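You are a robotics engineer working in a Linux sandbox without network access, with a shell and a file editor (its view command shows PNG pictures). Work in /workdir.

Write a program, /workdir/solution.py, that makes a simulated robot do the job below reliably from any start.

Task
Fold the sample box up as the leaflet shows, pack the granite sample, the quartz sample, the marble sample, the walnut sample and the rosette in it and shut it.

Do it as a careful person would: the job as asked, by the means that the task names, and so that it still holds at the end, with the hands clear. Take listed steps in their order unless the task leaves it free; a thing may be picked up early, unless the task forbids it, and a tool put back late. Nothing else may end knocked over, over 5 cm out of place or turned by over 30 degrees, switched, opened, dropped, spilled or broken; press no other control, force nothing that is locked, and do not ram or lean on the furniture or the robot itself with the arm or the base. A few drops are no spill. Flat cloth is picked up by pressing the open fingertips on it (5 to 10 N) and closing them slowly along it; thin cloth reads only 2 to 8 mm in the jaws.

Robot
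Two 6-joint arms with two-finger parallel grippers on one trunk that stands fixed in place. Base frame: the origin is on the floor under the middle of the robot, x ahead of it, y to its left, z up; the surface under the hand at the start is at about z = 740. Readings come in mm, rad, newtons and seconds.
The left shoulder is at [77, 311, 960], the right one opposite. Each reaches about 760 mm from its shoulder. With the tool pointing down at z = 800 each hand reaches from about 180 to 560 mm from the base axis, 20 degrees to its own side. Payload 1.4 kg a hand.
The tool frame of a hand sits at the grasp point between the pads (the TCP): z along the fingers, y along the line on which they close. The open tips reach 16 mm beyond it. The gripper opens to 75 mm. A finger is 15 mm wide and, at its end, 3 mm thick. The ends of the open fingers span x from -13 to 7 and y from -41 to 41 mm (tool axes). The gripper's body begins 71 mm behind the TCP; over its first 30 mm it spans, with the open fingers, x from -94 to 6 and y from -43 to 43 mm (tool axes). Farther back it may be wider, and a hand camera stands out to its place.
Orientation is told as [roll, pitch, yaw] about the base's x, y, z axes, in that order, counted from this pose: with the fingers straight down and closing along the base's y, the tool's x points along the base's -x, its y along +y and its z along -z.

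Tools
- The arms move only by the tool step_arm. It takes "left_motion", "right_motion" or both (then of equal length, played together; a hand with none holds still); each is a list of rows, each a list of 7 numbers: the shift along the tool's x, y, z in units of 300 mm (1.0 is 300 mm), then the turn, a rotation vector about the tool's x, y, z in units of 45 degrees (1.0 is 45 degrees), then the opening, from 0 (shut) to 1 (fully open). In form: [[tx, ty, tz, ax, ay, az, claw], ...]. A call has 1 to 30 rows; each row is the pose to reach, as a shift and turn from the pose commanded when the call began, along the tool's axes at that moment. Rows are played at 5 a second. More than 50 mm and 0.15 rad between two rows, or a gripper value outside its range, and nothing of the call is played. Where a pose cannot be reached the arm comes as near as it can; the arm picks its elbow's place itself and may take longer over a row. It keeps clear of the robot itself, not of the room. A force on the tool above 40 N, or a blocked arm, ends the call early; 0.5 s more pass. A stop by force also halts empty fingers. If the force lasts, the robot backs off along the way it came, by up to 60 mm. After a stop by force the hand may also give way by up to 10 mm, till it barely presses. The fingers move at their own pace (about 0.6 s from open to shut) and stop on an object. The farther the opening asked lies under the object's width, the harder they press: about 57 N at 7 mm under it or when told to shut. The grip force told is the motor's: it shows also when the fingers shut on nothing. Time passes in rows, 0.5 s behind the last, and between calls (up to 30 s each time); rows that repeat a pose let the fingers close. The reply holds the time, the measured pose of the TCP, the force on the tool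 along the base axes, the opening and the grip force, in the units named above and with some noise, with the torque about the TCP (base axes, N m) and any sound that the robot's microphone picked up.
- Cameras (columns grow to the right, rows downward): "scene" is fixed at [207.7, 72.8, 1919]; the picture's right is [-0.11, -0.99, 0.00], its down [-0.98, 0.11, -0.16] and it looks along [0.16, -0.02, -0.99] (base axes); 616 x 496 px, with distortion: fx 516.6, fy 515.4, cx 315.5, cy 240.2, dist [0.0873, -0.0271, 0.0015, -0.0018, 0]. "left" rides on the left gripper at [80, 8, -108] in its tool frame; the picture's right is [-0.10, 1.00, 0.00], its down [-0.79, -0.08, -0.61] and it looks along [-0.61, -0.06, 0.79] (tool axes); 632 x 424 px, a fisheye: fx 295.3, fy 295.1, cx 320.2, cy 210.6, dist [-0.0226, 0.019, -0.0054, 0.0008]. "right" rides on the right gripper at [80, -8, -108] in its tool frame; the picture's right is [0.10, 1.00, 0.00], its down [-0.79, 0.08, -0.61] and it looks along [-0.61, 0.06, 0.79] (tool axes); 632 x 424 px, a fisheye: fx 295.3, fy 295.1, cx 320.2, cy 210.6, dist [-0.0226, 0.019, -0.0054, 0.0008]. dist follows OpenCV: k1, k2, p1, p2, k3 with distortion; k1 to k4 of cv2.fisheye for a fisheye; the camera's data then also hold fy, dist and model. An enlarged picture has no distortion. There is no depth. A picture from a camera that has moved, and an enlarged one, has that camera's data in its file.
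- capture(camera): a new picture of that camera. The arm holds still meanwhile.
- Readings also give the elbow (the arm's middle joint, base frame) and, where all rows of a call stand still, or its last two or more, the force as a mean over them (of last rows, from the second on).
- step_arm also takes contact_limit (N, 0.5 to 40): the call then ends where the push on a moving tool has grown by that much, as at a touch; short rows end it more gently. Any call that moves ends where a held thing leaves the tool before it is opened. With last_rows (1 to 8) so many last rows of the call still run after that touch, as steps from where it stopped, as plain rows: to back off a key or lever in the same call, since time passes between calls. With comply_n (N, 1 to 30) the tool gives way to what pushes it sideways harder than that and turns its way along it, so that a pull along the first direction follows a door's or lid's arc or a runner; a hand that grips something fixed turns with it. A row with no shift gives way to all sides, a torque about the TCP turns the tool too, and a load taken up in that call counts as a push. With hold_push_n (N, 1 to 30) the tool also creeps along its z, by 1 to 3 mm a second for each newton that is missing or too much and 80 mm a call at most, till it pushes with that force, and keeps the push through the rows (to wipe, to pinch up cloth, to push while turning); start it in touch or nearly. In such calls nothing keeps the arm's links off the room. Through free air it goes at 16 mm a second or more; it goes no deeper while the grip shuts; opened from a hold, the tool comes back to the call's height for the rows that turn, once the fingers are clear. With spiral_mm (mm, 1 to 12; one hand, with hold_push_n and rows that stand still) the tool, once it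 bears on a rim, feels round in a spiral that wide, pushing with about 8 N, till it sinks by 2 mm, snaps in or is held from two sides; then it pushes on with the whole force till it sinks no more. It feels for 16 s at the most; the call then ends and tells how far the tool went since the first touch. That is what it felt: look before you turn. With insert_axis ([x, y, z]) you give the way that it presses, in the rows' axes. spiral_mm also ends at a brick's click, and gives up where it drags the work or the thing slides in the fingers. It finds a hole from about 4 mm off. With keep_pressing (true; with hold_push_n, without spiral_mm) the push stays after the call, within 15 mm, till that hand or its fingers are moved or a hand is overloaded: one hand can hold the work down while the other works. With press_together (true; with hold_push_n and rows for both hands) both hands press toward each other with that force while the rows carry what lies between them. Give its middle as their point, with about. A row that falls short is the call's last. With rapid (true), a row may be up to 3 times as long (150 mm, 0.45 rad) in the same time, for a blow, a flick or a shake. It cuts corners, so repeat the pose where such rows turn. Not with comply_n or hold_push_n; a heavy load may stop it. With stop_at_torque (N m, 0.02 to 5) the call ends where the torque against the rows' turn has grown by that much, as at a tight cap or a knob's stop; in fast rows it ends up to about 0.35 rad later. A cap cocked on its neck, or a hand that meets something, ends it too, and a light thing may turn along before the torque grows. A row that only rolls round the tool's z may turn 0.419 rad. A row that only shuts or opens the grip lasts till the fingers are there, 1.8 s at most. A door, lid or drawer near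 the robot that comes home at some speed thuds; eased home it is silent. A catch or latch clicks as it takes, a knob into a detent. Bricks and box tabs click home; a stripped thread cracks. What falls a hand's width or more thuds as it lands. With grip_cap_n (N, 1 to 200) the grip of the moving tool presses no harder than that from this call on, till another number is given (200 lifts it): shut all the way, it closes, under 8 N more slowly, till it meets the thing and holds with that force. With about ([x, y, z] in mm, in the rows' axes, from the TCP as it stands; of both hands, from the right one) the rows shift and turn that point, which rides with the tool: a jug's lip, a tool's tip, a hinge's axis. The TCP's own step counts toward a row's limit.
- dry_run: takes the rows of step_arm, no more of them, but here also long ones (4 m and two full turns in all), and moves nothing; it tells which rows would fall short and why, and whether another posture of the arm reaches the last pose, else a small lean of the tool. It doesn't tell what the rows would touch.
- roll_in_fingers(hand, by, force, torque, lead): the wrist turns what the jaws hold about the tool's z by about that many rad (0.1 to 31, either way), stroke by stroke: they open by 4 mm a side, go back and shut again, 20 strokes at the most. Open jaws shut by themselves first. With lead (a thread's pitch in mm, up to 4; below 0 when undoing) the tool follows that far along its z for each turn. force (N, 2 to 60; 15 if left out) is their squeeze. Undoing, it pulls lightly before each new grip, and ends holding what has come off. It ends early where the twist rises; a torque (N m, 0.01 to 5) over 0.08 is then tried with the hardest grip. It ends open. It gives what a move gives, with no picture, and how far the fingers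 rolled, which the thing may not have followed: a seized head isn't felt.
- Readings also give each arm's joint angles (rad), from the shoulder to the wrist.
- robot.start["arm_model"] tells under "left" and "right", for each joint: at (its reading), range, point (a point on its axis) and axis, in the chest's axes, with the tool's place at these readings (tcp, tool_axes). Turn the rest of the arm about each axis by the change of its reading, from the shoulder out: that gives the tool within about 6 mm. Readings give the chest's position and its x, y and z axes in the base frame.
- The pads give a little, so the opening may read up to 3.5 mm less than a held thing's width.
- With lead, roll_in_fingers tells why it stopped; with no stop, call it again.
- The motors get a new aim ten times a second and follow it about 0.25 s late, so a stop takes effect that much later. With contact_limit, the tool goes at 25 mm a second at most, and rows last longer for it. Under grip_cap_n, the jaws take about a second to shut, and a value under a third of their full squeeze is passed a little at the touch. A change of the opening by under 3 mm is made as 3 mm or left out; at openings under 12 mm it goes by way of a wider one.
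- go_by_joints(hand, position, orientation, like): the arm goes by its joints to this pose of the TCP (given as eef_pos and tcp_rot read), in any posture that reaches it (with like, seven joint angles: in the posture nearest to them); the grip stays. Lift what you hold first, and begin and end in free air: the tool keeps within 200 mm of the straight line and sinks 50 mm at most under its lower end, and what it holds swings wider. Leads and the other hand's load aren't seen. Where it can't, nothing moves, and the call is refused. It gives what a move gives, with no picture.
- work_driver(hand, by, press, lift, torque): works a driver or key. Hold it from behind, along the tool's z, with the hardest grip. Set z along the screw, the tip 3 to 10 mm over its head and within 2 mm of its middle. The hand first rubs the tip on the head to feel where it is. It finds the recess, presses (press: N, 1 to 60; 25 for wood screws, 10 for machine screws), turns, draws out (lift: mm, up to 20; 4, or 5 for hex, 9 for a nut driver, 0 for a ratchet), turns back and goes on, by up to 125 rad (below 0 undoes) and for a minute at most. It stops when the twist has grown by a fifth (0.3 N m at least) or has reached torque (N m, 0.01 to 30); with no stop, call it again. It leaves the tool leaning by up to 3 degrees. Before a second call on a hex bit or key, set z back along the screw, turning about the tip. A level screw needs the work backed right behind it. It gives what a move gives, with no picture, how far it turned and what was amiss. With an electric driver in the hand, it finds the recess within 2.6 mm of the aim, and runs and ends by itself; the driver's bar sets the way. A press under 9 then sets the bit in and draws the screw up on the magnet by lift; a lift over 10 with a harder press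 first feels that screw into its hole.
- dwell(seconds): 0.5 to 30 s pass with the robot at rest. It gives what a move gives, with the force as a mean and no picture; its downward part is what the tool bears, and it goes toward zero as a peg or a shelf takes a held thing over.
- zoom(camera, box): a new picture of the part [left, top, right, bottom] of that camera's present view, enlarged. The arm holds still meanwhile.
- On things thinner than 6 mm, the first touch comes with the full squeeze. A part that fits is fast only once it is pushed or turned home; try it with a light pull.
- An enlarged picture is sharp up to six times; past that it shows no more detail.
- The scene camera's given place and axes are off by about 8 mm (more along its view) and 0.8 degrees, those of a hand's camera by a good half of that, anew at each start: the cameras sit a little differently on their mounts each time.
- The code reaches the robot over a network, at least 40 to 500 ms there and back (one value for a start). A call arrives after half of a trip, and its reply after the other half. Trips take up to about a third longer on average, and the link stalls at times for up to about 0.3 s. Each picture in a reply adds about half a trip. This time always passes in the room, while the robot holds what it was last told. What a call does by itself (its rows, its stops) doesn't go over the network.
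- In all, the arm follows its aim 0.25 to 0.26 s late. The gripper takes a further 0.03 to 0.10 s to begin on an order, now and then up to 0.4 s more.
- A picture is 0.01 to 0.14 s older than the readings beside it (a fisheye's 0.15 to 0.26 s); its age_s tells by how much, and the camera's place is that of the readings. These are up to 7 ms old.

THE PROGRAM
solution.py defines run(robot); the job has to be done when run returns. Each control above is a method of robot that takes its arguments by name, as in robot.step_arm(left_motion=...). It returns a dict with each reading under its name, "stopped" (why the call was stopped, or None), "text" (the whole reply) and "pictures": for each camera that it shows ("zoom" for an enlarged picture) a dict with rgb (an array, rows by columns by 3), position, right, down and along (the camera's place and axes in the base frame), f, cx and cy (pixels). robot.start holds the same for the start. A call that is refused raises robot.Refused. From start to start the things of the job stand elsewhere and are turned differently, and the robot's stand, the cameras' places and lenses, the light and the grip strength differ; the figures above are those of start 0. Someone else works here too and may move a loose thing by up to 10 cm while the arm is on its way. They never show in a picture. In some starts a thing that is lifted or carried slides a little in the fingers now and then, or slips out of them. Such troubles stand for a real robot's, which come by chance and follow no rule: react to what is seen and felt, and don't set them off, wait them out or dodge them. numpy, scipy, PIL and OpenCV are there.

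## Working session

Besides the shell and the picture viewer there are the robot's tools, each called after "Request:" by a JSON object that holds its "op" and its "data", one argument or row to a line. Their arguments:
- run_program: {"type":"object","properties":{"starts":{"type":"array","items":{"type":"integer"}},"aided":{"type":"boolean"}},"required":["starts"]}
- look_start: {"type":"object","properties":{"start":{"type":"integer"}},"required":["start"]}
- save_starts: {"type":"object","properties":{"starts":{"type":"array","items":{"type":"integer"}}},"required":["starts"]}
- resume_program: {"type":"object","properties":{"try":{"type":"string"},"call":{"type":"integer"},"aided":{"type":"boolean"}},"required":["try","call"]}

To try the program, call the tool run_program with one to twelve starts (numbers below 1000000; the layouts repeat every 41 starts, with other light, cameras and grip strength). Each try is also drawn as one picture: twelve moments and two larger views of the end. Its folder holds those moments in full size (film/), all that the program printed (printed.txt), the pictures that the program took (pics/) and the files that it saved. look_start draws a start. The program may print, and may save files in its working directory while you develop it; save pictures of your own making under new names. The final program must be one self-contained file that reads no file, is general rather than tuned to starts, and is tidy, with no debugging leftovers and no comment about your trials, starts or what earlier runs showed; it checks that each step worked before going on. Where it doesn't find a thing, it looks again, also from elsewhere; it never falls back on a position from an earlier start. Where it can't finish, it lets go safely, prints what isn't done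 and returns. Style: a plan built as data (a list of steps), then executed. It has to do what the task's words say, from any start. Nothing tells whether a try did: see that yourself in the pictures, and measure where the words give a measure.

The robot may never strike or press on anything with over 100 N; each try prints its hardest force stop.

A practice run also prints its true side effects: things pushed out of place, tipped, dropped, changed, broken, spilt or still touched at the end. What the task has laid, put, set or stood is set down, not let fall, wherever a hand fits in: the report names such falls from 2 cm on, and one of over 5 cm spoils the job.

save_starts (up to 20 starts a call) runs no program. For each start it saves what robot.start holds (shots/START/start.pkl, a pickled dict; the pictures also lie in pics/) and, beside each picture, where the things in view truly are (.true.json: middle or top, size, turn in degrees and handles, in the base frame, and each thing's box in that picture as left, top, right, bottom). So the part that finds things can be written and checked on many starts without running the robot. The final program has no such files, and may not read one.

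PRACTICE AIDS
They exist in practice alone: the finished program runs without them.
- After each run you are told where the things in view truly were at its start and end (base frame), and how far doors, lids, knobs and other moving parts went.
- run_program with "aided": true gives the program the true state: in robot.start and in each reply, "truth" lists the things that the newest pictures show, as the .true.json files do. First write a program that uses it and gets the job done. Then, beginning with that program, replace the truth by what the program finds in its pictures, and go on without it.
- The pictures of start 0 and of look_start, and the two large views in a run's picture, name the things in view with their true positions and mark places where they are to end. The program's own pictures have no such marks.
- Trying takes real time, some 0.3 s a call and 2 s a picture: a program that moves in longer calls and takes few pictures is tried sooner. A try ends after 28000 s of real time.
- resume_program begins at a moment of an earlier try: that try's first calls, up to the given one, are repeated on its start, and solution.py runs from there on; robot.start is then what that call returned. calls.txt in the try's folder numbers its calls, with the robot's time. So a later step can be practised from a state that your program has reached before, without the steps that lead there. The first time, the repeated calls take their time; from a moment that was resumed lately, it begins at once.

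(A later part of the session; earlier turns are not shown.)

```bash
cd /workdir && cat src/c_box.py
```

```text
# ----------------------------------------------------------------- the box
# Box frame: origin on the table under the middle of the floor, y toward the lid, z up.

CARD = 3.0
HALF_OUTLINE = [
    (36.5, -188.6), (37.7, -191.5), (68.9, -191.5), (70.7, -188.6), (90.7, -188.6), (94.2, -133.8), (97.6, -133.6),
    (97.4, -79.3), (100.2, -79.3), (100.2, -138), (135.8, -138), (145.8, -118), (146, -79.2), (147.8, -79.2),
    (147.8, 79.2), (146, 79.2), (145.8, 118), (135.8, 138), (100.2, 138), (100.2, 79.2), (97.2, 79.2), (97, 134),
    (93, 134), (92.9, 140), (100.8, 141.7), (110.7, 148.4), (119, 157.9), (127.9, 171.5), (135.3, 187.5),
    (135.3, 263.7), (93.2, 279.7), (93, 287), (87.7, 287), (75.7, 330)]


def mirrored(half):
    return np.array(half + [(-x, y) for x, y in half[::-1]], float)


OUTLINE = mirrored(HALF_OUTLINE)
SLOTS = [np.array([(s * 34.7, -77.4), (s * 34.7, -72.5), (s * 71.9, -72.5), (s * 71.9, -77.4)])[::s] for s in (1, -1)]


def edge_points(polygons, step=5.0, shortest=8.0):
    """Points along the sides of anticlockwise polygons, with their outward normals."""
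    points, normals = [], []
    for polygon in polygons:
        for a, b in zip(polygon, np.roll(polygon, -1, 0)):
            length = np.linalg.norm(b - a)
            if length >= shortest:
                n = max(1, int((length - 4) / step))
                d = (b - a) / length
                points.append(a + np.outer(2 + (np.arange(n) + 0.5) / n * (length - 4), d))
                normals.append(np.tile([d[1], -d[0]], (n, 1)))
    return np.concatenate(points), np.concatenate(normals)


class Panel:
    """A panel as it lies in the flat blank: its parent, a point of its crease, the way out from there, its corners."""

    def __init__(self, parent, crease, out, corners, spread=45.0, width=None):
        self.parent, self.crease, self.out = parent, vec(*crease, CARD / 2), vec(*out, 0)
        self.axis = np.cross(self.out, UP)
        corners = np.array(corners, float)
        area = (corners[:, 0] * np.roll(corners[:, 1], -1) - corners[:, 1] * np.roll(corners[:, 0], -1)).sum()
        self.corners = corners if area > 0 else corners[::-1]
        self.width = np.median(np.sort((self.corners - crease) @ out)[-2:]) if width is None else width
        self.grips = (-spread, 0, spread)
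        low, high = corners.min(0) + 8, corners.max(0) - 4
        inside = [p for p in np.mgrid[low[0]:high[0]:16, low[1]:high[1]:16].reshape(2, -1).T
                  if cv2.pointPolygonTest(np.float32(corners), tuple(p), False) > 0]
        flat = np.array([*self.corners, *edge_points([self.corners], 12)[0], *inside])
        self.points = np.c_[flat, np.full(len(flat), CARD / 2)]

    def frame(self, along=0.0):
        """On the table under the crease: x outward, y along the crease."""
        return Pose(self.crease * (1, 1, 0) - along * self.axis, np.c_[self.out, -self.axis, UP])


PANELS = {
    "floor": Panel(None, (0, 0), (0, 1), mirrored([(96.5, -81.6), (96.5, 81.6)])),
    "front wall": Panel("floor", (0, -81.6), (0, -1), mirrored([(97.5, -132.6), (97.5, -81.6)])),
    "wall top": Panel("front wall", (0, -132.6), (0, -1), mirrored([(93.8, -139.5), (94.2, -132.6)])),
    "inner wall": Panel("wall top", (0, -139.5), (0, -1), mirrored(HALF_OUTLINE[:5] + [(93.8, -139.5)]), 15, 49.1),
    "back wall": Panel("floor", (0, 81.6), (0, 1), mirrored([(97.1, 81.6), (97.1, 132.6)])),
    "lid": Panel("back wall", (0, 132.6), (0, 1), mirrored([(93, 132.6), (93, 285.7)])),
    "lid flap": Panel("lid", (0, 285.7), (0, 1), mirrored([(88, 285.7), (75.7, 330)]), 30)}
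SIDES = {"right": 1, "left": -1}
for side, s in SIDES.items():
    PANELS[side + " side"] = Panel("floor", (s * 96.5, 0), (s, 0), [(s * x, y) for x, y in (
        (96.5, -78), (147.8, -78), (147.8, 78), (96.5, 78))])
    for end, e in (("front", -1), ("back", 1)):
        PANELS[f"{side} {end} ear"] = Panel(side + " side", (s * 123, e * 78), (0, e), [(s * x, e * y) for x, y in (
            (100.2, 78), (100.2, 138), (135.8, 138), (145.8, 118), (146, 78))])
    PANELS[side + " lid wing"] = Panel("lid", (s * 92.4, 225), (s, 0), [(s * x, y) for x, y in (
        [(92.4, 140)] + HALF_OUTLINE[24:30] + [(92.4, 280)])], 20)


def fold(angles):
    """Where each panel's flat coordinates get to with the creases at these angles (numbers or arrays)."""
    poses = {}
    for name, panel in PANELS.items():
        R = about(panel.axis, angles.get(name, 0.0))
        turn = Pose(panel.crease - R @ panel.crease, R)
        poses[name] = poses[panel.parent] @ turn if panel.parent else turn
    return poses


def card_points(angles, without=()):
    poses = fold(angles)
    return np.concatenate([poses[name] @ panel.points for name, panel in PANELS.items() if name not in without])


# Each sample's length, width and height, and its place in the box: x, y and the axis along which the fingers close.
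SAMPLES = {"granite sample": (50, 50, 20), "quartz sample": (50, 50, 20), "marble sample": (50, 50, 20),
           "walnut sample": (70, 45, 19), "rosette": (56, 56, 20)}
PLACES = {"granite sample": (-56, 34, "y"), "quartz sample": (0, 34, "y"), "marble sample": (56, 34, "y"),
          "walnut sample": (-40, -29, "y"), "rosette": (42, -29, "x")}


def sample_points(name):
    """Points round the top of a sample, in its own frame."""
    length, width, height = SAMPLES[name]
    return np.array([(x * length / 2, y * width / 2, height) for x, y in product(np.linspace(-1, 1, 5), repeat=2)])
```

```bash
cd /workdir && cat src/e_strokes.py
```

```text
# ----------------------------------------------------------------- strokes
# A stroke gives the waypoints of one hand in the frame of the box.

def upright(camera, lean=0.0, toward=0.0):
    """Tool axes with the fingers down and the camera toward azimuth `camera`; the top then leans toward `toward`."""
    return rz(toward) @ ry(lean) @ rz(camera - toward) @ np.diag([1.0, -1.0, -1.0])


def across(lean, side, tilt):
    """Tool axes for fingers that close across a crease. The top leans outward by `lean` and toward the camera,
    which is on `side`, by `tilt`."""
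    return ry(lean) @ rx(-tilt * side) @ upright(90 * side)


def tool(at, R, point=TIP):
    """The pose that has `point` of the tool at `at`."""
    return Pose(at - R @ point, R)


def rim(width, angle, strip=0.0):
    """The lower edge of a panel's free rim in its crease's frame; a strip behind the crease turns half as far."""
    return vec(0, 0, CARD / 2) + ry(-angle) @ vec(width, 0, -CARD / 2) + (ry(-angle / 2) - np.eye(3)) @ vec(strip, 0, 0)


class Stroke:
    hands = HANDS
    touches = ()      # the panels that it is meant to touch
    moves = {}        # the angles to which it takes panels
    beside = [slice(None)]    # the keys that it is at during each stroke of the other hand
    cost = 0.0        # how much less it is liked than the plainest of its kind
    farthest = 900.0  # how far from the shoulder the arm is firm enough for it

    def keys(self):
        """The waypoints by which its room is judged; the first is where it begins."""
        raise NotImplementedError


class Flip(Stroke):
    """Starts a panel off the table: one fingertip pins the card behind the crease, the other grips the rim and
    the hand rolls over."""

    ROLL, PIN, SQUEEZE = 34.0, 24.0, 17
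    farthest = 475.0

    def __init__(self, name, angles, along, side, tilt):
        self.frame, self.side, self.tilt = PANELS[name].frame(along), side, tilt
        self.pin = vec(-2.5 if name == "inner wall" else -4, 0, CARD)
        self.span = rim(PANELS[name].width, max(angles[name], 0))[0] + 1
        self.touches, self.cost = (name,), abs(tilt) / 2 + abs(along) / 30

    @classmethod
    def kinds(cls, name, angles):
        return [cls(name, angles, a, s, t) for a in PANELS[name].grips for s in (1, -1) for t in (-15, 0, 15)]

    def at(self, roll, wider=0.0, shift=(0, 0, 0), pin=0.0, lift=0.0, **how):
        gap = self.span + wider
        inner, outer = vec(6 * np.sign(self.tilt), -self.side * (gap / 2 + 3), 16), vec(0, self.side * gap / 2, 16)
        pose = tool(self.pin + shift, across(3 - roll, self.side, self.tilt), inner)
        lift = lift * (ry(-roll) @ UP)
        return To(pose, gap if wider else None, [(-pin * UP - lift, inner), (lift, outer)], **how).placed(self.frame)

    def land(self):
        return [self.at(0, 7, (-2, 0, 8)), self.at(0, 7, (-2, 0, -1), speed=50), self.at(0, 7, (-2, 0, -1), self.PIN - 3, -7, speed=100)]

    def gripped(self, width):
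        """Takes in where the fingers found the rim; tells whether they did."""
        off = self.span - 1 - width
        self.pin[0] += np.clip(off, -6, 6)
        self.span -= np.clip(off, -6, 6)
        return abs(off) < 9

    def roll(self, start, end):
        return [self.at(a, pin=self.PIN, lift=6 * min(a / 24, 1)) for a in np.linspace(start, end, 3)[1:]]

    def leave(self, roll=ROLL):
        return [self.at(roll, 12, pin=8, rows=2), self.at(roll, 12, (0, 0, 2)), self.at(roll, 12, (0, 0, 50))]

    def keys(self):
        return [self.at(0, 7, (-2, 0, 65)), self.land()[-1], self.at(self.ROLL, 1, pin=self.PIN, lift=6), self.leave()[-1]]


class Bend(Stroke):
    """Forks the rim of a raised panel, pinches it and bends it well over, so that it springs back about upright."""

    def __init__(self, name, angles, along, side, tilt, lean, top):
        panel, self.top = PANELS[name], top
        self.frame, self.width, self.side, self.tilt = panel.frame(along), panel.width, side, tilt
        self.rest, self.strip = max(angles[name], 13), 6.9 * (name == "inner wall")
        self.lean = min(lean, 90 - self.rest)
        self.depth = min((rim(self.width, self.rest)[2] - 3 * sin(self.lean) - 0.5) / cos(self.lean) - 6 * abs(sin(tilt)), 24)
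        self.touches = (name, *(n for n in PANELS if PANELS[n].parent == name))
        self.cost = abs(tilt) / 3 + abs(along) / 30 + abs(lean - 15) / 2 + (124 - top) * 0.6

    @classmethod
    def kinds(cls, name, angles):
        return [cls(name, angles, a, s, t, lean, top) for a in PANELS[name].grips for s in (1, -1) for t in (-15, 0, 15)
                for lean, top in ((15, 124), (8, 124), (15, 100))]

    def gap(self, angle):
        slant = max(90 - self.lean - angle, 0)
        return (self.depth * sin(slant) + CARD) / cos(slant)

    def at(self, angle, wider=0.0, shift=(0, 0, 0), press=0.0, **how):
        gap = min(self.gap(angle) + max(wider, 0), OPEN)
        place = rim(self.width, angle, self.strip * (angle > self.rest)) + shift
        pose = tool(place, across(min(self.lean, 90 - angle), self.side, self.tilt), vec(0, self.side * gap / 2, 16 - self.depth))
        return To(pose, gap + min(wider, 0), [(-press * UP, TIP)], **how).placed(self.frame)

    def fork(self):
        return [self.at(self.rest, 12, (8, 0, 30)), self.at(self.rest, 12, (5, 0, 0), speed=80), self.at(self.rest, rows=2)]

    def bend(self):
        return ([self.at(a, -2) for a in np.linspace(self.rest, 90 - self.lean, 9)[1:]] + [self.at(90 - self.lean, -3)]
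                + [self.at(a, -3, press=4) for a in np.linspace(90 - self.lean, self.top, 8)[1:]] + [To(rows=2)])

    def leave(self):
        return [self.at(a, -3) for a in (self.top - 18, 85, 75)] + [self.at(75, 24, (8, 0, 0), rows=2), self.at(75, 24, (10, 0, 50))]

    def keys(self):
        return [self.at(self.rest, 12, (8, 0, 60)), self.fork()[1], self.at(90, -3), self.at(self.top, -3, press=4), self.leave()[-1]]


class Hold(Stroke):
    """The shut fingertips pressed on the floor of the box."""

    PRESS = 18.0

    def __init__(self, place, camera, lean, toward):
        self.place, self.R = vec(*place, CARD), upright(camera, lean, toward)
        self.corner = vec(6, 3, 16) * np.r_[-np.sign(np.round(self.R[2, :2], 2)), 1]
        self.cost = abs(lean - 20) / 4

    @classmethod
    def kinds(cls, rows):
        return [cls((x, y), c + t, lean, t) for x in (-40, 0, 40) for y in rows for t in range(0, 360, 45)
                for lean, c in ((10, 0), (25, 0), (25, 45), (25, -45), (25, 90), (25, -90), (40, 75), (40, -75))]

    def at(self, height, press=0.0, **how):
        return To(tool(self.place + height * UP, self.R, self.corner), 0, [(-press * UP, self.corner)], **how)

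    def land(self):
        return [self.at(8), self.at(-1, speed=50), self.at(-1, self.PRESS, speed=100)]

    def leave(self):
        return [self.at(-1), self.at(85)]

    def keys(self):
        return [self.at(85), self.at(0, self.PRESS)]


class Twist(Stroke):
    """Pinches an ear from above and turns it round its crease."""

    TOP, WALL = 110.0, 80.0

    def __init__(self, name, angles, side, tilt):
        wall = PANELS[name].parent
        self.frame, self.side, self.tilt = PANELS[wall].frame(), side, tilt
        self.end = np.sign(PANELS[name].out[1] * PANELS[wall].out[0])
        self.rest, self.start = angles[wall], angles[name]
        self.touches, self.moves, self.cost = (name, wall), {name: self.TOP, wall: self.WALL}, abs(tilt) / 3

    @classmethod
    def kinds(cls, name, angles):
        return [cls(name, angles, s, t) for s in (1, -1) for t in (-15, 0, 15)]

    def at(self, angle, gap=0.0, out=0.0, wall=WALL, **how):
        radius = 32 if self.side != self.end else 42
        ear = turn_about((0, 0, CARD / 2), ry(90 - wall)) @ turn_about((0, self.end * 78, 0), rz(self.end * angle))
        pose = ear @ tool(vec(0, self.end * (78 + radius), 30 + out), across(0, self.side, self.tilt))
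        return To(pose, gap, [], **how).placed(self.frame)

    def fork(self):
        to_rest = Pose(self.frame.R @ (rim(45, self.rest) - rim(45, self.WALL)))
        return [self.at(self.start, 40, 60).placed(to_rest), self.at(self.start, 40, speed=100).placed(to_rest), self.at(self.start, 3, rows=3)]

    def bend(self):
        return ([self.at(a, speed=np.interp(a, (30, 80), (150, 50))) for a in np.linspace(self.start, self.TOP, 10)]
                + [self.at(self.TOP, rows=3)])

    def leave(self):
        wall = (self.WALL + self.rest) / 2
        return [self.at(90), self.at(75), self.at(75, 36, wall=wall, rows=3), self.at(75, 36, 60, wall=wall)]

    def keys(self):
        return self.fork()[:2] + [self.at(a) for a in (55, self.TOP)] + self.leave()[-1:]


class Raise(Stroke):
    """Pinches the standing inner wall and lifts the front wall by it."""

    TOP, DEPTH = 78.0, 22.0
    touches, moves = ("front wall", "wall top", "inner wall"), {"front wall": TOP, "inner wall": 30}

    def __init__(self, angles, side, tilt):
        self.frame, self.side, self.tilt = PANELS["front wall"].frame(), side, tilt
        self.start, self.rest = angles["front wall"], angles["wall top"] + angles["inner wall"]
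        self.cost = abs(tilt) / 3

    @classmethod
    def kinds(cls, angles):
        return [cls(angles, s, t) for s in (1, -1) for t in (-15, 0, 15)]

    def at(self, angle, gap=0.0, out=0.0, lift=0.0, **how):
        slope = min(self.rest + angle, np.interp(angle, (0, self.TOP), (self.rest + 15, 105)))
        place = vec(0, 0, CARD / 2) + ry(-angle) @ vec(57.9, 0, 0) + ry(-slope) @ vec(49.1 - self.DEPTH + out, 0, 0)
        return To(tool(place, across(90 - slope, self.side, self.tilt)), gap, [(ry(-angle) @ UP * lift, TIP)], **how).placed(self.frame)

    def fork(self):
        return [self.at(self.start, 44, 60), self.at(self.start, 44, speed=100), self.at(self.start, 3, rows=3), self.at(self.start)]

    def bend(self):
        return [self.at(a, lift=2.5, speed=100) for a in np.linspace(self.start, self.TOP, 9)[1:]] + [self.at(self.TOP, lift=2.5, rows=2)]

    def leave(self):
        return [self.at(60), self.at(42), self.at(42, 40, rows=3), self.at(42, 40, 45)]

    def keys(self):
        return self.fork()[:2] + [self.at(35), self.bend()[-1]] + self.leave()[-1:]


class Heave(Stroke):
    """Pinches a wing hard and swings the lid and the back wall up by it."""

    TOP = 78.0
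    touches = ("back wall", "lid", "lid flap", "right lid wing", "left lid wing")
    moves = {"back wall": TOP, "lid": 0}

    def __init__(self, wing, angles, camera, tilt, slant):
        name = wing + " lid wing"
        self.sign, self.camera, self.tilt, self.slant = SIDES[wing], camera, tilt, slant
        self.rest, self.back, self.lid = angles[name], angles["back wall"], angles["lid"]
        self.frame = PANELS[name].frame(self.sign * np.interp(tilt, (20, 60), (-25, 5)))
        self.cost = abs(tilt - 30) / 10 + abs(slant - 80) / 5

    @classmethod
    def kinds(cls, angles):
        grips = [(-1, 0), (-1, 20), (1, 15), (1, 30), (1, 45), (1, 60)]
        return [cls(w, angles, c, t, slant) for w in SIDES for c, t in grips for slant in (68, 80, 95)]

    def at(self, back, lid, gap=0.0, out=0.0, pull=0.0, **how):
        R = across(90 - self.slant, self.sign * self.camera, self.tilt * self.camera)
        place = vec(0, 0, CARD / 2) + ry(-(self.rest if gap else self.slant)) @ vec(17, 0, 0)
        flat = self.frame @ tool(place - out * R[:, 2], R)
        hinge = flat.inv() @ vec(92 * self.sign, 132.6, 1.5)
        pose = fold({"back wall": back, "lid": lid})["lid"] @ flat
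        return To(pose, gap, [(rx(back) @ UP * pull, hinge)], **how)

    def fork(self):
        start = self.back, self.lid
        return [self.at(*start, 40, 55), self.at(*start, 40, speed=100), self.at(*start, 3, rows=3), self.at(*start)]

    def bend(self):
        way = np.linspace((self.back, self.lid), (self.TOP, -7), 8)[1:]
        return [self.at(b, lid, pull=np.interp(b, (20, 80), (2, 4)), speed=120) for b, lid in way] + [To(rows=2)]

    def leave(self):
        rest = 36
        return [self.at(rest + 15, -3, pull=1), self.at(rest, -3), self.at(rest, -3, 40, rows=3), self.at(rest, -3, 40, 55)]

    def keys(self):
        return self.fork()[:2] + self.bend()[3:7:3] + self.leave()[-1:]


class Shove(Stroke):
    """Shut fingertips reach behind one end of the raised back wall and push it forward."""

    TOP, PUSH = 110.0, 7.5
    touches = ("back wall", "lid", "right back ear", "left back ear", "right lid wing", "left lid wing")
    moves = {"back wall": TOP, "lid": 3}

    def __init__(self, angles, end, behind, lean, camera):
        self.end, self.rest, self.behind, self.lean, self.camera = end, angles["back wall"], behind, lean, camera
        self.cost = abs(lean - 50) / 3 + abs(behind) / 10

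    @classmethod
    def kinds(cls, angles):
        return [cls(angles, *how) for how in product((1, -1), (-15, 0, 15), (42, 50), (-90, 90))]

    def at(self, angle, clear=0.0, out=0.0, push=0.0, **how):
        along, normal = vec(0, cos(angle), sin(angle)), vec(0, -sin(angle), cos(angle))
        place = vec(self.end * (80 + out), 81.6, 1.5) + 42 * along - (7 + clear) * normal + UP * max(out - 45, 0) * 1.5
        toward = 90 - self.end * (90 - np.interp(angle, (50, 105), (self.behind, 45)))
        R = upright(toward + self.end * self.camera, np.interp(angle, (50, 105), (self.lean, 30)), toward)
        return To(tool(place, R), 0, [(push * normal, TIP)], **how)

    def fork(self):
        return [self.at(self.rest, 8, 45), self.at(self.rest, 8, speed=80)]

    def bend(self, top=TOP, push=PUSH):
        return [self.at(a, push=np.interp(a, (self.rest, 70, top), (0, 3, push)), speed=80) for a in np.linspace(self.rest, top, 8)] + [To(rows=2)]

    def leave(self):
        return [self.at(90, push=2), self.at(60), self.at(55, 10), self.at(55, 10, 45), self.at(55, 10, 80)]

    def keys(self):
        return [self.at(self.rest, 8, 80)] + self.fork() + self.bend()[-2:-1]


class Pinch(Stroke):
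    """Pinches a side from above at an angle, to carry the box or to set the side upright."""

    def __init__(self, name, angles, along, side, tilt, angle):
        self.frame, self.side, self.tilt = PANELS[name].frame(along), side, tilt
        self.name, self.rest, self.angle = name, angles[name], max(angle, min(angles[name], 90))
        self.touches = (name, *(n for n in PANELS if PANELS[n].parent == name))
        self.cost = abs(tilt) / 3 + abs(along) / 30 + abs(self.angle - self.rest) / 8

    @classmethod
    def kinds(cls, name, angles, upright, places=(-50, 0, 50)):
        return [cls(name, angles, *how) for how in product(places, (1, -1), (-15, 0, 15, 30), upright)]

    def at(self, angle=None, gap=0.0, out=0.0, press=0.0, **how):
        place = vec(0, 0, CARD / 2 + out) + ry(-(angle or self.angle)) @ vec(47, 0, 0)
        return To(tool(place, across(90 - self.angle, self.side, self.tilt), vec(0, 0, 0)), gap, [(-press * UP, TIP)], **how).placed(self.frame)

    def land(self, press=0.0):
        return [self.at(self.rest, 44, speed=100), self.at(gap=6, rows=4), self.at(), self.at(press=press, rows=3)]

    def leave(self):
        slack = (self.rest + self.angle) / 2
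        return [self.at(rows=2), self.at(slack, 44, rows=3), self.at(slack, 44, 60)]

    def keys(self):
        return [self.at(self.rest, 44, 60), self.at(self.rest, 44), self.at()]


class Roll(Stroke):
    """One finger stands the front wall up and backs it; the other rolls the inner wall down over the ears.
    The palm then presses the tabs into their slots."""

    LEVER, PALM_TILT = 35.0, -28.0
    touches = ("front wall", "wall top", "inner wall", "right front ear", "left front ear", "right side", "left side")
    moves, beside = {"front wall": 90, "inner wall": 78}, [slice(0, 4), slice(3, 4), slice(3, 4), slice(3, 5)]

    def __init__(self, angles, side, along, tilt):
        self.side, self.along, self.tilt, self.rest = side, side * along, tilt, min(angles["front wall"], 60)
        self.lead, self.cost = 0.0, abs(tilt) / 5

    @classmethod
    def kinds(cls, angles):
        return [cls(angles, s, a, t) for s in (1, -1) for a in (42, 58) for t in (-12, 0, 12)]

    def at(self, y, z, lean, gap, back=(0, 0), lead=(0, 0), tilt=None, speed=80, **how):
        """The backing pad's tip is at (y, z); `back` and `lead` are the two fingers' forces."""
        tips = [vec(0, k * self.side * gap / 2, 16) for k in (1, -1)]
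        pose = tool(vec(self.along, y + self.lead, z), rz(-90) @ across(lean, self.side, self.tilt if tilt is None else tilt), tips[0])
        return To(pose, gap, [(vec(0, *f), tip) for f, tip in zip((back, lead), tips)], speed, **how)

    def behind(self, angle, clear=0.0, out=0.0, gap=OPEN, **how):
        along, normal = vec(-cos(angle), sin(angle)), vec(sin(angle), cos(angle))
        force = 0.08 * (angle - self.rest) * normal
        return self.at(*(vec(-81.6, 1.5) + (38 + out) * along - (1.5 + clear) * normal), 65, gap, force, **how)

    def land(self):
        return [self.behind(self.rest, 10, 62), self.behind(self.rest, 14, 30, speed=150), self.behind(self.rest, 12)]

    def stand(self):
        return [self.behind(a) for a in np.linspace(self.rest, 86, 6)]

    def beak(self, gap=24, load=1.0):
        return self.at(-84, 40, 65 - 8 * load, gap, (4 + 1.5 * load, -4 * load), (0, -11 * load), rows=4)

    def over(self, height, lean, gap, back=0.0, press=0.0, reach=LEVER, **how):
        """The leading tip is over the inner wall, `reach` inside the front wall."""
        return self.at(reach - 81.6 - gap * cos(lean), height - gap * sin(lean), lean, gap, (back, 0), (0, -press), **how)

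    def roll(self):
        return [self.at(-84, 40, 60, 48, (4, -1), rows=4), self.over(80, 48, 56, 4, rows=3), self.over(66, 40, 49, 4, 3, rows=3),
                self.over(62, 38, 48, 2, 9, rows=3)]

    def push(self, height, press):
        """The fork narrows as it sinks, so that the leading tip stays on the inner wall's face."""
        lean, gap = np.interp(height, (35, 55), (8, 15)), np.interp(height, (25, 35, 45, 55), (20, 28, 34, 38))
        return self.at(-84.5, height - gap * sin(lean), lean, gap, lead=(0, -press), tilt=self.PALM_TILT, rows=4)

    def palm(self, height, press=0.0, gap=0.0, **how):
        corner, pose = vec(-80, 0, -71), tool(vec(self.along, -77.5, 0), rz(-90) @ across(0, self.side, self.PALM_TILT))
        return To(pose.shifted(UP * (56 + height - (pose @ corner)[2])), gap, [(-press * UP, corner)], **how)

    def leave(self):
        return [self.palm(0), self.palm(2, gap=70, rows=3), self.palm(30, gap=70), self.at(-116, 90, 10, 70)]

    def keys(self):
        return (self.land()[::2] + [self.stand()[-1], self.beak(), self.roll()[-1], self.push(55, 24)]
                + [self.palm(0, 30, 12), self.leave()[-1]])


def lid_point(back, opening, along, depth=0.0):
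    """A point `along` the lid from its hinge and `depth` under it; `opening` is the lid's slope above the rim."""
    return (vec(0, 81.6, 1.5) + 51 * vec(0, cos(back), sin(back)) + along * vec(0, -cos(opening), sin(opening))
            - depth * vec(0, sin(opening), cos(opening)))


SHUT_FINGERS = np.array([(x, y, -z) for z in np.arange(0, 36.0) for x in (6, -6 - z) for y in (-3 - z / 5.6, 3 + z / 5.6)])


def back_wall_at(angles, opening):
    """A push on the lid brings the back wall upright before the lid's own crease gives."""
    return min(angles["back wall"] + 0.9 * (180 - angles["back wall"] - angles["lid"] - opening), 90)


class Swing(Stroke):
    """Shut fingers reach behind one edge of the lid and swing it over till it is ajar."""

    INSET, AJAR = 20.0, 23.0
    touches = ("back wall", "lid", "lid flap", "right lid wing", "left lid wing")

    def __init__(self, angles, end, lean, turn, camera):
        self.angles, self.end, self.lean, self.turn, self.camera = dict(angles), end, lean, turn, camera
        self.start = 180 - angles["back wall"] - angles["lid"]
        self.cost = abs(lean - 45) / 4 + abs(turn) / 8

    @classmethod
    def kinds(cls, angles):
        return [cls(angles, *how) for how in product((1, -1), (35, 45, 55), (-30, -15, 0, 15), (-90, -135, 180))]

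    def at(self, opening, clear=0.0, away=(0, 0, 0), press=0.0, speed=100, **how):
        toward = 90 - self.end * (90 - self.turn)
        R = upright(toward + self.end * self.camera, np.interp(opening, (40, 100), (30, self.lean)), toward)
        normal, fingers = rx(-opening) @ UP, SHUT_FINGERS @ R.T
        sunk = (fingers @ normal)[fingers[:, 0] * self.end < self.INSET + 1.5].min()
        place = lid_point(back_wall_at(self.angles, opening), opening, np.interp(opening, (80, 135), (80, 55)), sunk - 1.5 - clear)
        return To(tool(place + (vec(92.4 - self.INSET, 0, 0) + away) * (self.end, 1, 1), R), 0, [(-press * normal, TIP)], speed, **how)

    def fork(self):
        return [self.at(self.start, 12, (35, 0, 0), speed=150), self.at(self.start, 12)]

    def bend(self):
        return [self.at(a, press=np.interp(a, (30, 130), (1.2, 0))) for a in np.linspace(self.start, self.AJAR, 10)]

    def leave(self):
        return [self.at(45), self.at(65), self.at(80, 6), self.at(80, 10, (60, 0, 30))]

    def keys(self):
        return [self.at(self.start, 12, (55, -15, 45)), self.fork()[-1], self.at(80), self.at(self.AJAR), self.leave()[-1]]


class Lower(Stroke):
    """One fingertip lowers the lid; the other stands behind the back wall, so that the box cannot slide away."""

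    GAP, AJAR = 70.0, 26.0
    touches = ("back wall", "lid")
    moves, beside = {"back wall": 90, "lid": 90 - AJAR}, [slice(2, 4)]

    def __init__(self, angles, along, side, tilt):
        self.angles, self.along, self.side, self.tilt = dict(angles), along, side, tilt
        self.start = max(180 - angles["back wall"] - angles["lid"], self.AJAR)
        self.front, self.back = (vec(6 * np.sign(tilt), k * side * self.GAP / 2, 16) for k in (-1, 1))
        self.cost = abs(along) / 15 + abs(tilt) / 5

    @classmethod
    def kinds(cls, angles):
        return [cls(angles, *how) for how in product((-40, 0, 40), (1, -1), (-20, 0, 20, 35))]

    def at(self, opening, clear=0.0, height=0.0, press=1.5, backing=0.0, speed=60, **how):
        R = rz(90) @ across(min(opening, self.AJAR) + 14, self.side, self.tilt)
        place = lid_point(back_wall_at(self.angles, opening), opening, 65, -1.5 - clear) + vec(self.along, 0, height)
        loads = [(rx(-opening) @ UP * -press, self.front), (vec(0, -backing, 0), self.back)]
        return To(tool(place, R, self.front), self.GAP, loads, speed, **how)

    def land(self):
        way = np.linspace(self.start, self.AJAR, 6)
        return [self.at(self.start, 20, press=0, speed=150)] + [self.at(a, press=np.interp(a, (30, 80), (1.5, 0))) for a in way]

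    def leave(self):
        return [self.at(0, 4, press=0), self.at(30, 4, press=0), self.at(self.start, 20, press=0, speed=100), self.keys()[0]]

    def keys(self):
        return [self.at(self.start, 25, 45, 0, speed=150), self.at(self.start), self.at(self.AJAR, backing=2), self.at(0, press=8)]


class Poke(Stroke):
    """Shut fingertips push the flap in over the front wall."""

    IN = -61.0
    touches = ("lid", "lid flap")

    def __init__(self, along, side, lean, tilt):
        self.along, self.R = along, rz(-90) @ across(lean, side, tilt)
        self.cost = abs(along) / 15 + abs(lean - 20) / 4 + abs(tilt) / 6

    @classmethod
    def kinds(cls):
        return [cls(*how) for how in product((-35, 0, 35), (1, -1), (12, 20, 30), (-15, 0, 15, 30))]

    def at(self, y, z=65.0, push=0.0, speed=40, **how):
        return To(tool(vec(self.along, y - 3, z), self.R), 0, [(vec(0, push, 0), TIP)], speed, **how)

    def leave(self):
        return [self.at(-90), self.at(-105, 110, speed=150)]

    def keys(self):
        return [self.at(-118, 125), self.at(-104), self.at(self.IN, push=4)]


class Take(Stroke):
    """Grips a sample across its width, in the sample's frame."""

    FORCE, TILTS = 35, (0, 12, 22)

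    def __init__(self, name, quarter, tilt):
        self.width, self.tilt = SAMPLES[name][1], tilt
        turn = rz(90 * quarter)
        self.grip = tool(turn @ vec(0, -3 * sin(tilt), 4 + 6 * sin(tilt)), turn @ across(0, 1, tilt))
        self.cost = abs(tilt - 10) / 6

    @classmethod
    def kinds(cls, name):
        quarters = (1, 3) if SAMPLES[name][0] > SAMPLES[name][1] else range(4)
        return [cls(name, *how) for how in product(quarters, cls.TILTS)]

    def at(self, height, gap=0.0, **how):
        return To(self.grip.shifted(height * UP), gap, [], **how)

    def keys(self):
        return [self.at(68, OPEN), self.at(0, OPEN)]


class Put(Take):
    """Sets a sample down at its place in the box."""

    hands = ("left",)

    def __init__(self, name, quarter, tilt):
        super().__init__(name, quarter, tilt)
        self.grip = self.grip.shifted(vec(*PLACES[name][:2], CARD))

    @classmethod
    def kinds(cls, name):
        return [cls(name, *how) for how in product((1, 3) if PLACES[name][2] == "y" else (0, 2), cls.TILTS)]

    def keys(self):
        return [self.at(65, self.width), self.at(0, self.width + 6)]


class Slide(Stroke):
    """The shut fingers lean over a sample, bear on its far top edge and draw it along; in the sample's frame."""

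    PRESS = 3.0

    def __init__(self, name, heading, length, lean, camera):
        half, self.way = vec(*SAMPLES[name][:2]) / 2, vec(cos(heading), sin(heading), 0)
        self.edge = UP * SAMPLES[name][2] - self.way * ((half / (np.abs(self.way[:2]) + 1e-6)).min() + 2)
        self.length, self.R = length, upright(heading + camera, lean, heading)
        self.touch = vec(0, 5.5 * np.sign(-self.R[2, 1]), 16 - min(10 / cos(lean), 16))
        self.cost = abs(wrap(heading, 90)) / 2 + abs(lean - 40) / 5 + length / 40

    @classmethod
    def kinds(cls, name):
        return [cls(name, *how) for how in product(range(0, 360, 15), (40, 75, 110, 150), (25, 40, 55), (90, -90))]

    def at(self, along, height=0.0, press=0.0, **how):
        return To(tool(self.edge + along * self.way + height * UP, self.R, self.touch), 0, [(-press * UP, self.touch)], **how)

    def draw(self):
        return [self.at(-4, 8), self.at(-2, 0, self.PRESS, speed=40), self.at(self.length, 0, self.PRESS, speed=80), To(rows=2)]

    def leave(self):
        return [self.at(self.length - 5, 6), self.at(self.length - 15, 55)]

    def keys(self):
        return [self.at(-4, 50), self.at(-4), self.at(self.length), self.leave()[-1]]
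```

```bash
cd /workdir && cat src/f_room.py
```

```text
# -------------------------------------------------------------------- room
# Room is counted in mm; a degree that a joint has left counts as two.

HAND_BALLS = np.array([(-44, 0, -105, 48), (85, 0, -120, 26), (40, 0, -112, 26), (-15, 0, -35, 24), (-62, 0, -52, 32),
                       (-85, 52, -70, 22), (-85, -52, -70, 22), (-5, 48, -62, 22), (-5, -48, -62, 22)], float)
BALL_RADII = np.r_[HAND_BALLS[:, 3], 44, 46, 53, 40, 45, 68]
CHEST = vec(-60, -410, 845), vec(172, 410, 918)
LEAFLET = vec(0, -210, -150), vec(297, 210, 0)    # in its own frame: x up the board, z out of its face
SAMPLE_RADIUS = 40.0
TIGHT, ROOMY = 3.0, 25.0
HOME = vec(400, -30, 225)                         # where both hands reach the box best: x, y, yaw


def balls(hand, q):
    """The middles of balls that cover the hand and the forearm."""
    points, axes = joint_axes(hand, q)
    elbow, wrist, knuckle = (points[..., i, :] for i in (2, 3, 4))
    links = [knuckle - 56 * axes[..., 4, :], knuckle, wrist + (knuckle - wrist) / 6] + [wrist + k * (elbow - wrist) for k in (0.33, 0.6, 0.9)]
    return np.concatenate([tool_at(hand, q).spread(HAND_BALLS[:, :3]), np.stack(links, -2)], -2)


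def outside(points, low, high):
    d = np.maximum(low - points, points - high)
    return norm(np.maximum(d, 0)) + np.minimum(d.max(-1), 0)


def apart(a, b):
    """The gap between two arms' balls."""
    return (norm(a[..., :, None, :] - b[..., None, :, :]) - BALL_RADII[:, None] - BALL_RADII).min((-1, -2))


def off_hand(points, gap):
    """How far points, given in the tool's frame, lie from the hand."""
    x, y, z = points[..., 0], np.abs(points[..., 1]), points[..., 2]
    flare, thick = np.interp(z, (-52, -35, 16), (-98, -57, -6)), np.interp(z, (-55, -12, 16), (25, 8, 3))
    finger = np.max([x - 6, 0.7 * (flare - x), z - 16, -71 - z, gap / 2 - y, y - gap / 2 - thick], 0)
    wrist = np.maximum(np.hypot(x + 44, y) - 40, np.abs(z + 160) - 60)
    return np.min([finger, wrist, outside(points, vec(-94, -43, -101), vec(6, 43, -71)),
                   outside(points, vec(0, -32, -130), vec(102, 32, -92))], 0)


class Choice:
    """The kinds of one stroke, with the room that each has among the panels at these sets of angles."""

    def __init__(self, strokes, *states):
        self.strokes, self.first = strokes, strokes[0]
        keys = [s.keys() for s in strokes]
        self.poses = Pose.stack([Pose.stack([k.pose for k in way]) for way in keys])
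        self.pushes = np.array([[k.wrench(k.pose) for k in way] for way in keys]).reshape(len(keys), -1, 2, 3)
        self.gaps = np.array([[k.gap or 0.0 for k in way] for way in keys])
        self.cost = np.array([s.cost for s in strokes])
        card = {}
        for touches in {s.touches for s in strokes}:
            points = np.concatenate([np.zeros((0, 3))] + [card_points(angles, touches) for angles in states])
            card[touches] = np.r_[points[points[:, 2] > 6], [(0, 0, -999)]]
        camera = self.poses.spread(np.array([(102, y, -92) for y in (-32, 32)]))[..., 2].min((1, 2))
        self.clear = np.minimum(2 * camera - 10, [10 + 3 * off_hand(self.poses[i].inv().spread(card[s.touches]), self.gaps[i, :, None]).min()
                                                  for i, s in enumerate(strokes)])


class Act:
    """A stroke of one hand and what the other hand does meanwhile."""

    def __init__(self, angles, main, *helping):
        moved = {**angles, **main[0].moves}
        self.choices = [Choice(main, angles)] + [Choice(strokes, angles, moved) for strokes in helping]


class Cast:
    """A hand for an act, and which kind of each of its strokes to take."""

    def __init__(self, score=-99.0, room=-99.0, hand=None, picks=()):
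        self.score, self.room, self.hand, self.picks = score, room, hand, picks


class Scene:
    """What is known of the table and the things on it."""

    def __init__(self, arms):
        self.arms = arms
        self.edge = self.leaflet = self.box = None
        self.angles = dict.fromkeys(PANELS, 0.0)
        self.samples, self.packed = {}, {}    # poses on the table, and in the frame of the box

    def off_furniture(self, points):
        return np.minimum(outside(points, *CHEST), outside(self.leaflet.inv() @ points, *LEAFLET))

    def off_samples(self, points, without=()):
        """The level distance from the samples on the table, for points that are low enough to meet them."""
        gaps = [norm(points[..., :2] - place.p[:2]) - SAMPLE_RADIUS for name, place in self.samples.items() if name not in without]
        return np.where(points[..., 2] < TABLE_Z + 35, np.min(gaps + [np.full(points.shape[:-1], 999.0)], 0), 999.0)

    def box_room(self, boxes):
        points = boxes.spread(card_points(self.angles)[::3])
        return np.minimum(np.min([self.off_furniture(points), self.off_samples(points), points[..., 0] - 125], (0, -1)),
                          boxes.p[..., 0] - self.edge - 45)

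    def aims(self, hand, poses, pushes):
        """The joint angles that are commanded for the tool to exert these wrenches at these poses."""
        q = joints_for(hand, poses)
        return q - self.arms[hand].offset + GIVE * joint_torques(hand, q, pushes.reshape(q.shape))

    def swept(self, choice, hand, box, picks):
        """The arm's balls at each key, both where it is and where it aims."""
        poses = box @ choice.poses[picks]
        return balls(hand, np.stack([joints_for(hand, poses), self.aims(hand, poses, choice.pushes[picks] @ box.R.T)], -2))

    def arm_room(self, hand, q):
        return np.minimum(2 * joint_room(q - self.arms[hand].offset), (self.off_furniture(balls(hand, q)) - BALL_RADII).min(-1))

    def room(self, choice, hand, frames, on_box=True):
        """The room of each kind of a stroke (rows) in each of the frames (columns)."""
        room = np.full((len(choice.strokes), len(frames.p)), -50.0)
        for i in np.flatnonzero(choice.clear > 0) if hand in choice.first.hands else ():
            poses = frames[:, None] @ choice.poses[i]
            q = joints_for(hand, poses)
            room[i] = 2 * joint_room(q).min(1)
            near = room[i] > 0
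            if not near.any():
                continue
            poses, q = poses[near], q[near]
            loaded = self.aims(hand, poses, choice.pushes[i] @ np.swapaxes(frames.R[near, None], -1, -2))
            rooms = [self.arm_room(hand, q), 2 * joint_room(loaded) + 6,
                     choice.first.farthest + 20 - norm((poses.p - SHOULDER[hand])[..., :2])]
            if on_box:
                rooms += [np.where(poses.p[..., 2] < TABLE_Z + 30, poses.p[..., 0] - self.edge - choice.gaps[i] / 2, 99),
                          self.off_samples(poses.p) - choice.gaps[i] / 2 + 15]
            room[i, near] = np.minimum(np.min(rooms, (0, 2)), choice.clear[i])
        return np.minimum(room, ROOMY)

    def promise(self, act, boxes):
        """The best score that the act's main stroke has with the box at each of these poses."""
        main = act.choices[0]
        return np.max([np.where(r > TIGHT, r - main.cost[:, None], -50) for r in (self.room(main, h, boxes) for h in HANDS)], (0, 1))

    def cast(self, act, box, on_box=True):
        best, main = Cast(), act.choices[0]
        for hand in HANDS:
            other, room = OTHER[hand], self.room(main, hand, box[None], on_box)[:, 0]
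            order = [i for i in np.argsort(main.cost - room)[:8] if room[i] > 0]
            helping = []
            for choice in act.choices[1:] if order else ():
                own = self.room(choice, other, box[None])[:, 0]
                able = np.flatnonzero(own >= min(own.max(), 0.1))
                helping.append((able, own[able], choice.cost[able], self.swept(choice, other, box, able)))
            for i in order:
                body, picks, least, cost = self.swept(main, hand, box, i), [i], room[i], main.cost[i]
                for (able, own, costs, others), keys in zip(helping, main.first.beside) if least - cost > best.score else ():
                    own = np.minimum(np.minimum(own, least), apart(others[:, :, None], body[keys]).min((1, 2, 3)) - 4)
                    j = np.argmax(np.where(own > TIGHT, own - costs / 2, own - 50))
                    picks, least, cost = picks + [able[j]], own[j], cost + costs[j] / 2
                score = least - cost - 30 * (least < TIGHT)
                if score > best.score and len(picks) == len(act.choices):
                    best = Cast(score, least, hand, picks)
        return best

    def sample_room(self, name, points):
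        """How far a sample at these points would lie from everything else."""
        card = self.box @ card_points(self.angles)
        card = norm(points[..., None, :2] - card[card[:, 2] < TABLE_Z + 60, :2]).min(-1)
        return np.min([self.off_samples(points, (name,)), self.off_furniture(points + 20 * UP), card, points[..., 0] - self.edge], 0) - SAMPLE_RADIUS

    def sample_rooms(self, name, strokes, hand):
        """The room that each of these strokes has on a sample on the table."""
        choice, place = Choice(strokes), self.samples[name]
        room = self.room(choice, hand, place[None], False)[:, 0]
        things = np.concatenate([self.box @ card_points(self.angles)] + [p @ sample_points(n) for n, p in self.samples.items() if n != name])
        for i in np.flatnonzero(room > 0):
            room[i] = min(room[i], 3 * off_hand((place @ choice.poses[i]).inv().spread(things), choice.gaps[i, :, None]).min())
        return room

    def grips(self, name):
        """The best way to take a sample and to set it down in the box, or None."""
        takes, puts = Take.kinds(name), Put.kinds(name)
        rooms = zip(takes, self.sample_rooms(name, takes, "left")), zip(puts, self.room(Choice(puts, self.angles), "left", self.box[None])[:, 0])
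        pairs = [(min(a, 15) + min(b, 15) - take.cost, take, put) for (take, a), (put, b) in product(*rooms)
                 if take.tilt == put.tilt and a > TIGHT and b > 0]
        return max(pairs, key=lambda pair: pair[0])[1:] if pairs else None

    def sliding(self, name, least_y):
        """The hand and the slide that bring a sample nearest to where it is handy and beyond `least_y`, or None."""
        def awkward(p):
            reach = norm((p - SHOULDER["left"])[..., :2])
            return np.maximum(np.abs(reach - 370) - 80, 0) + np.maximum(310 - p[..., 0], 0) + np.maximum(least_y - p[..., 1], 0)

        place, slides = self.samples[name], Slide.kinds(name)
        ways = place.p + np.array([place.R @ s.way * s.length for s in slides])[:, None] * np.linspace(0.2, 1, 5)[:, None]
        free = self.sample_room(name, ways).min(1) > min(0, self.sample_room(name, place.p) - 1)
        gain = awkward(place.p) - awkward(ways[:, -1]) - [s.cost for s in slides]
        able = np.flatnonzero(free & (gain > 0))
        options = [(gain[i] + min(room, 15), hand, slides[i]) for hand in HANDS if len(able)
                   for i, room in zip(able, self.sample_rooms(name, [slides[i] for i in able], hand)) if room > TIGHT]
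        return max(options, key=lambda option: option[0])[1:] if options else None

    def handles(self):
        """The grips for carrying; a side that is set upright would press the back wall down with its ear."""
        upright = (0,) if self.angles["back wall"] > 12 else (78, 92)
        return [s for side in SIDES for s in Pinch.kinds(side + " side", self.angles, upright)]

    def carrying(self, act, wishes):
        """How to carry the box to where the act, and if it can be the wished ones, have room: [(hand, handle, poses)]."""
        here = vec(*self.box.p[:2], self.box.yaw())
        cells = np.stack(np.meshgrid(30.0 * np.arange(-11, 12), 35.0 * np.arange(-12, 13), 15.0 * np.arange(24), indexing="ij"), -1) + here
        boxes, start = on_table(*np.moveaxis(cells, -1, 0)), (11, 12, 0)
        free = (np.abs(cells[..., 0] - 420) < 200) & (np.abs(cells[..., 1] + 50) < 330)
        free[[0, -1]] = free[:, [0, -1]] = False
        free[free] = self.box_room(boxes[free]) > min(12, self.box_room(self.box) - 1)
        free[start] = True
        handles = Choice(self.handles(), self.angles)
        handles.clear[[s.rest < 45 for s in handles.strokes]] = -1
        able = np.zeros((1 + 2 * len(handles.strokes), *free.shape), bool)
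        able[0] = free
        able[1:, free] = np.concatenate([self.room(handles, h, boxes[free]) for h in HANDS]) > 8
        node = np.full(able.shape, -1)
        node[able] = np.arange(able.sum())
        held = able.copy()
        held[0] = False
        links = [(np.broadcast_to(node[0], able.shape)[held], node[held], 4 + np.r_[0, handles.cost, handles.cost][np.nonzero(held)[0]] / 8)]
        for step in list(product((-1, 0, 1), repeat=3))[:13]:
            beside = np.roll(node, step, (1, 2, 3))
            both = held & (beside >= 0)
            links.append((node[both], beside[both], np.full(both.sum(), 0.25 * norm(step))))
        a, b, length = (np.concatenate(column) for column in zip(*links))
        graph = csr_matrix((length, (a, b)), (able.sum(),) * 2)
        effort, before = csgraph.dijkstra(graph, False, node[0][start], return_predecessors=True)
        ends = np.flatnonzero(np.isfinite(effort[:free.sum()]))
        places, away = boxes[free][ends], cells[free][ends] - HOME
        bonus = np.minimum(self.box_room(places), 35) / 6 - effort[ends] - norm(away[:, :2]) / 80 - np.abs(wrap(away[:, 2])) / 30
        acts, weights = [act] + wishes, [1.0] + [0.7 ** k / 2 for k in range(len(wishes))]
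        promise = [self.promise(a, places) for a in acts]
        bound = bonus + promise[0] + sum(w * np.maximum(p, -5) for w, p in zip(weights[1:], promise[1:]))
        best, end = -np.inf, None
        for k in np.argsort(-bound)[:250]:
            if bound[k] <= best or promise[0][k] < -40:
                break
            total = bound[k]
            for a, w, p in zip(acts, weights, promise):
                if total > best and len(a.choices) > 1 and p[k] > -40:
                    cast, floor = self.cast(a, places[k]), -np.inf if a is act else -5
                    total += w * (max(cast.score if cast.room > TIGHT else -np.inf, floor) - max(p[k], floor))
            if total > best:
                best, end = total, ends[k]
        if end is None:
            return None
        path, spots = [], np.argwhere(able)
        while end >= 0:
            path, end = [spots[end]] + path, before[end]
        count = len(handles.strokes)
        return [(HANDS[(layer - 1) // count], (layer - 1) % count, [boxes[tuple(s[1:])] for s in run])
                for layer, run in groupby(path, lambda s: s[0]) if layer]
```

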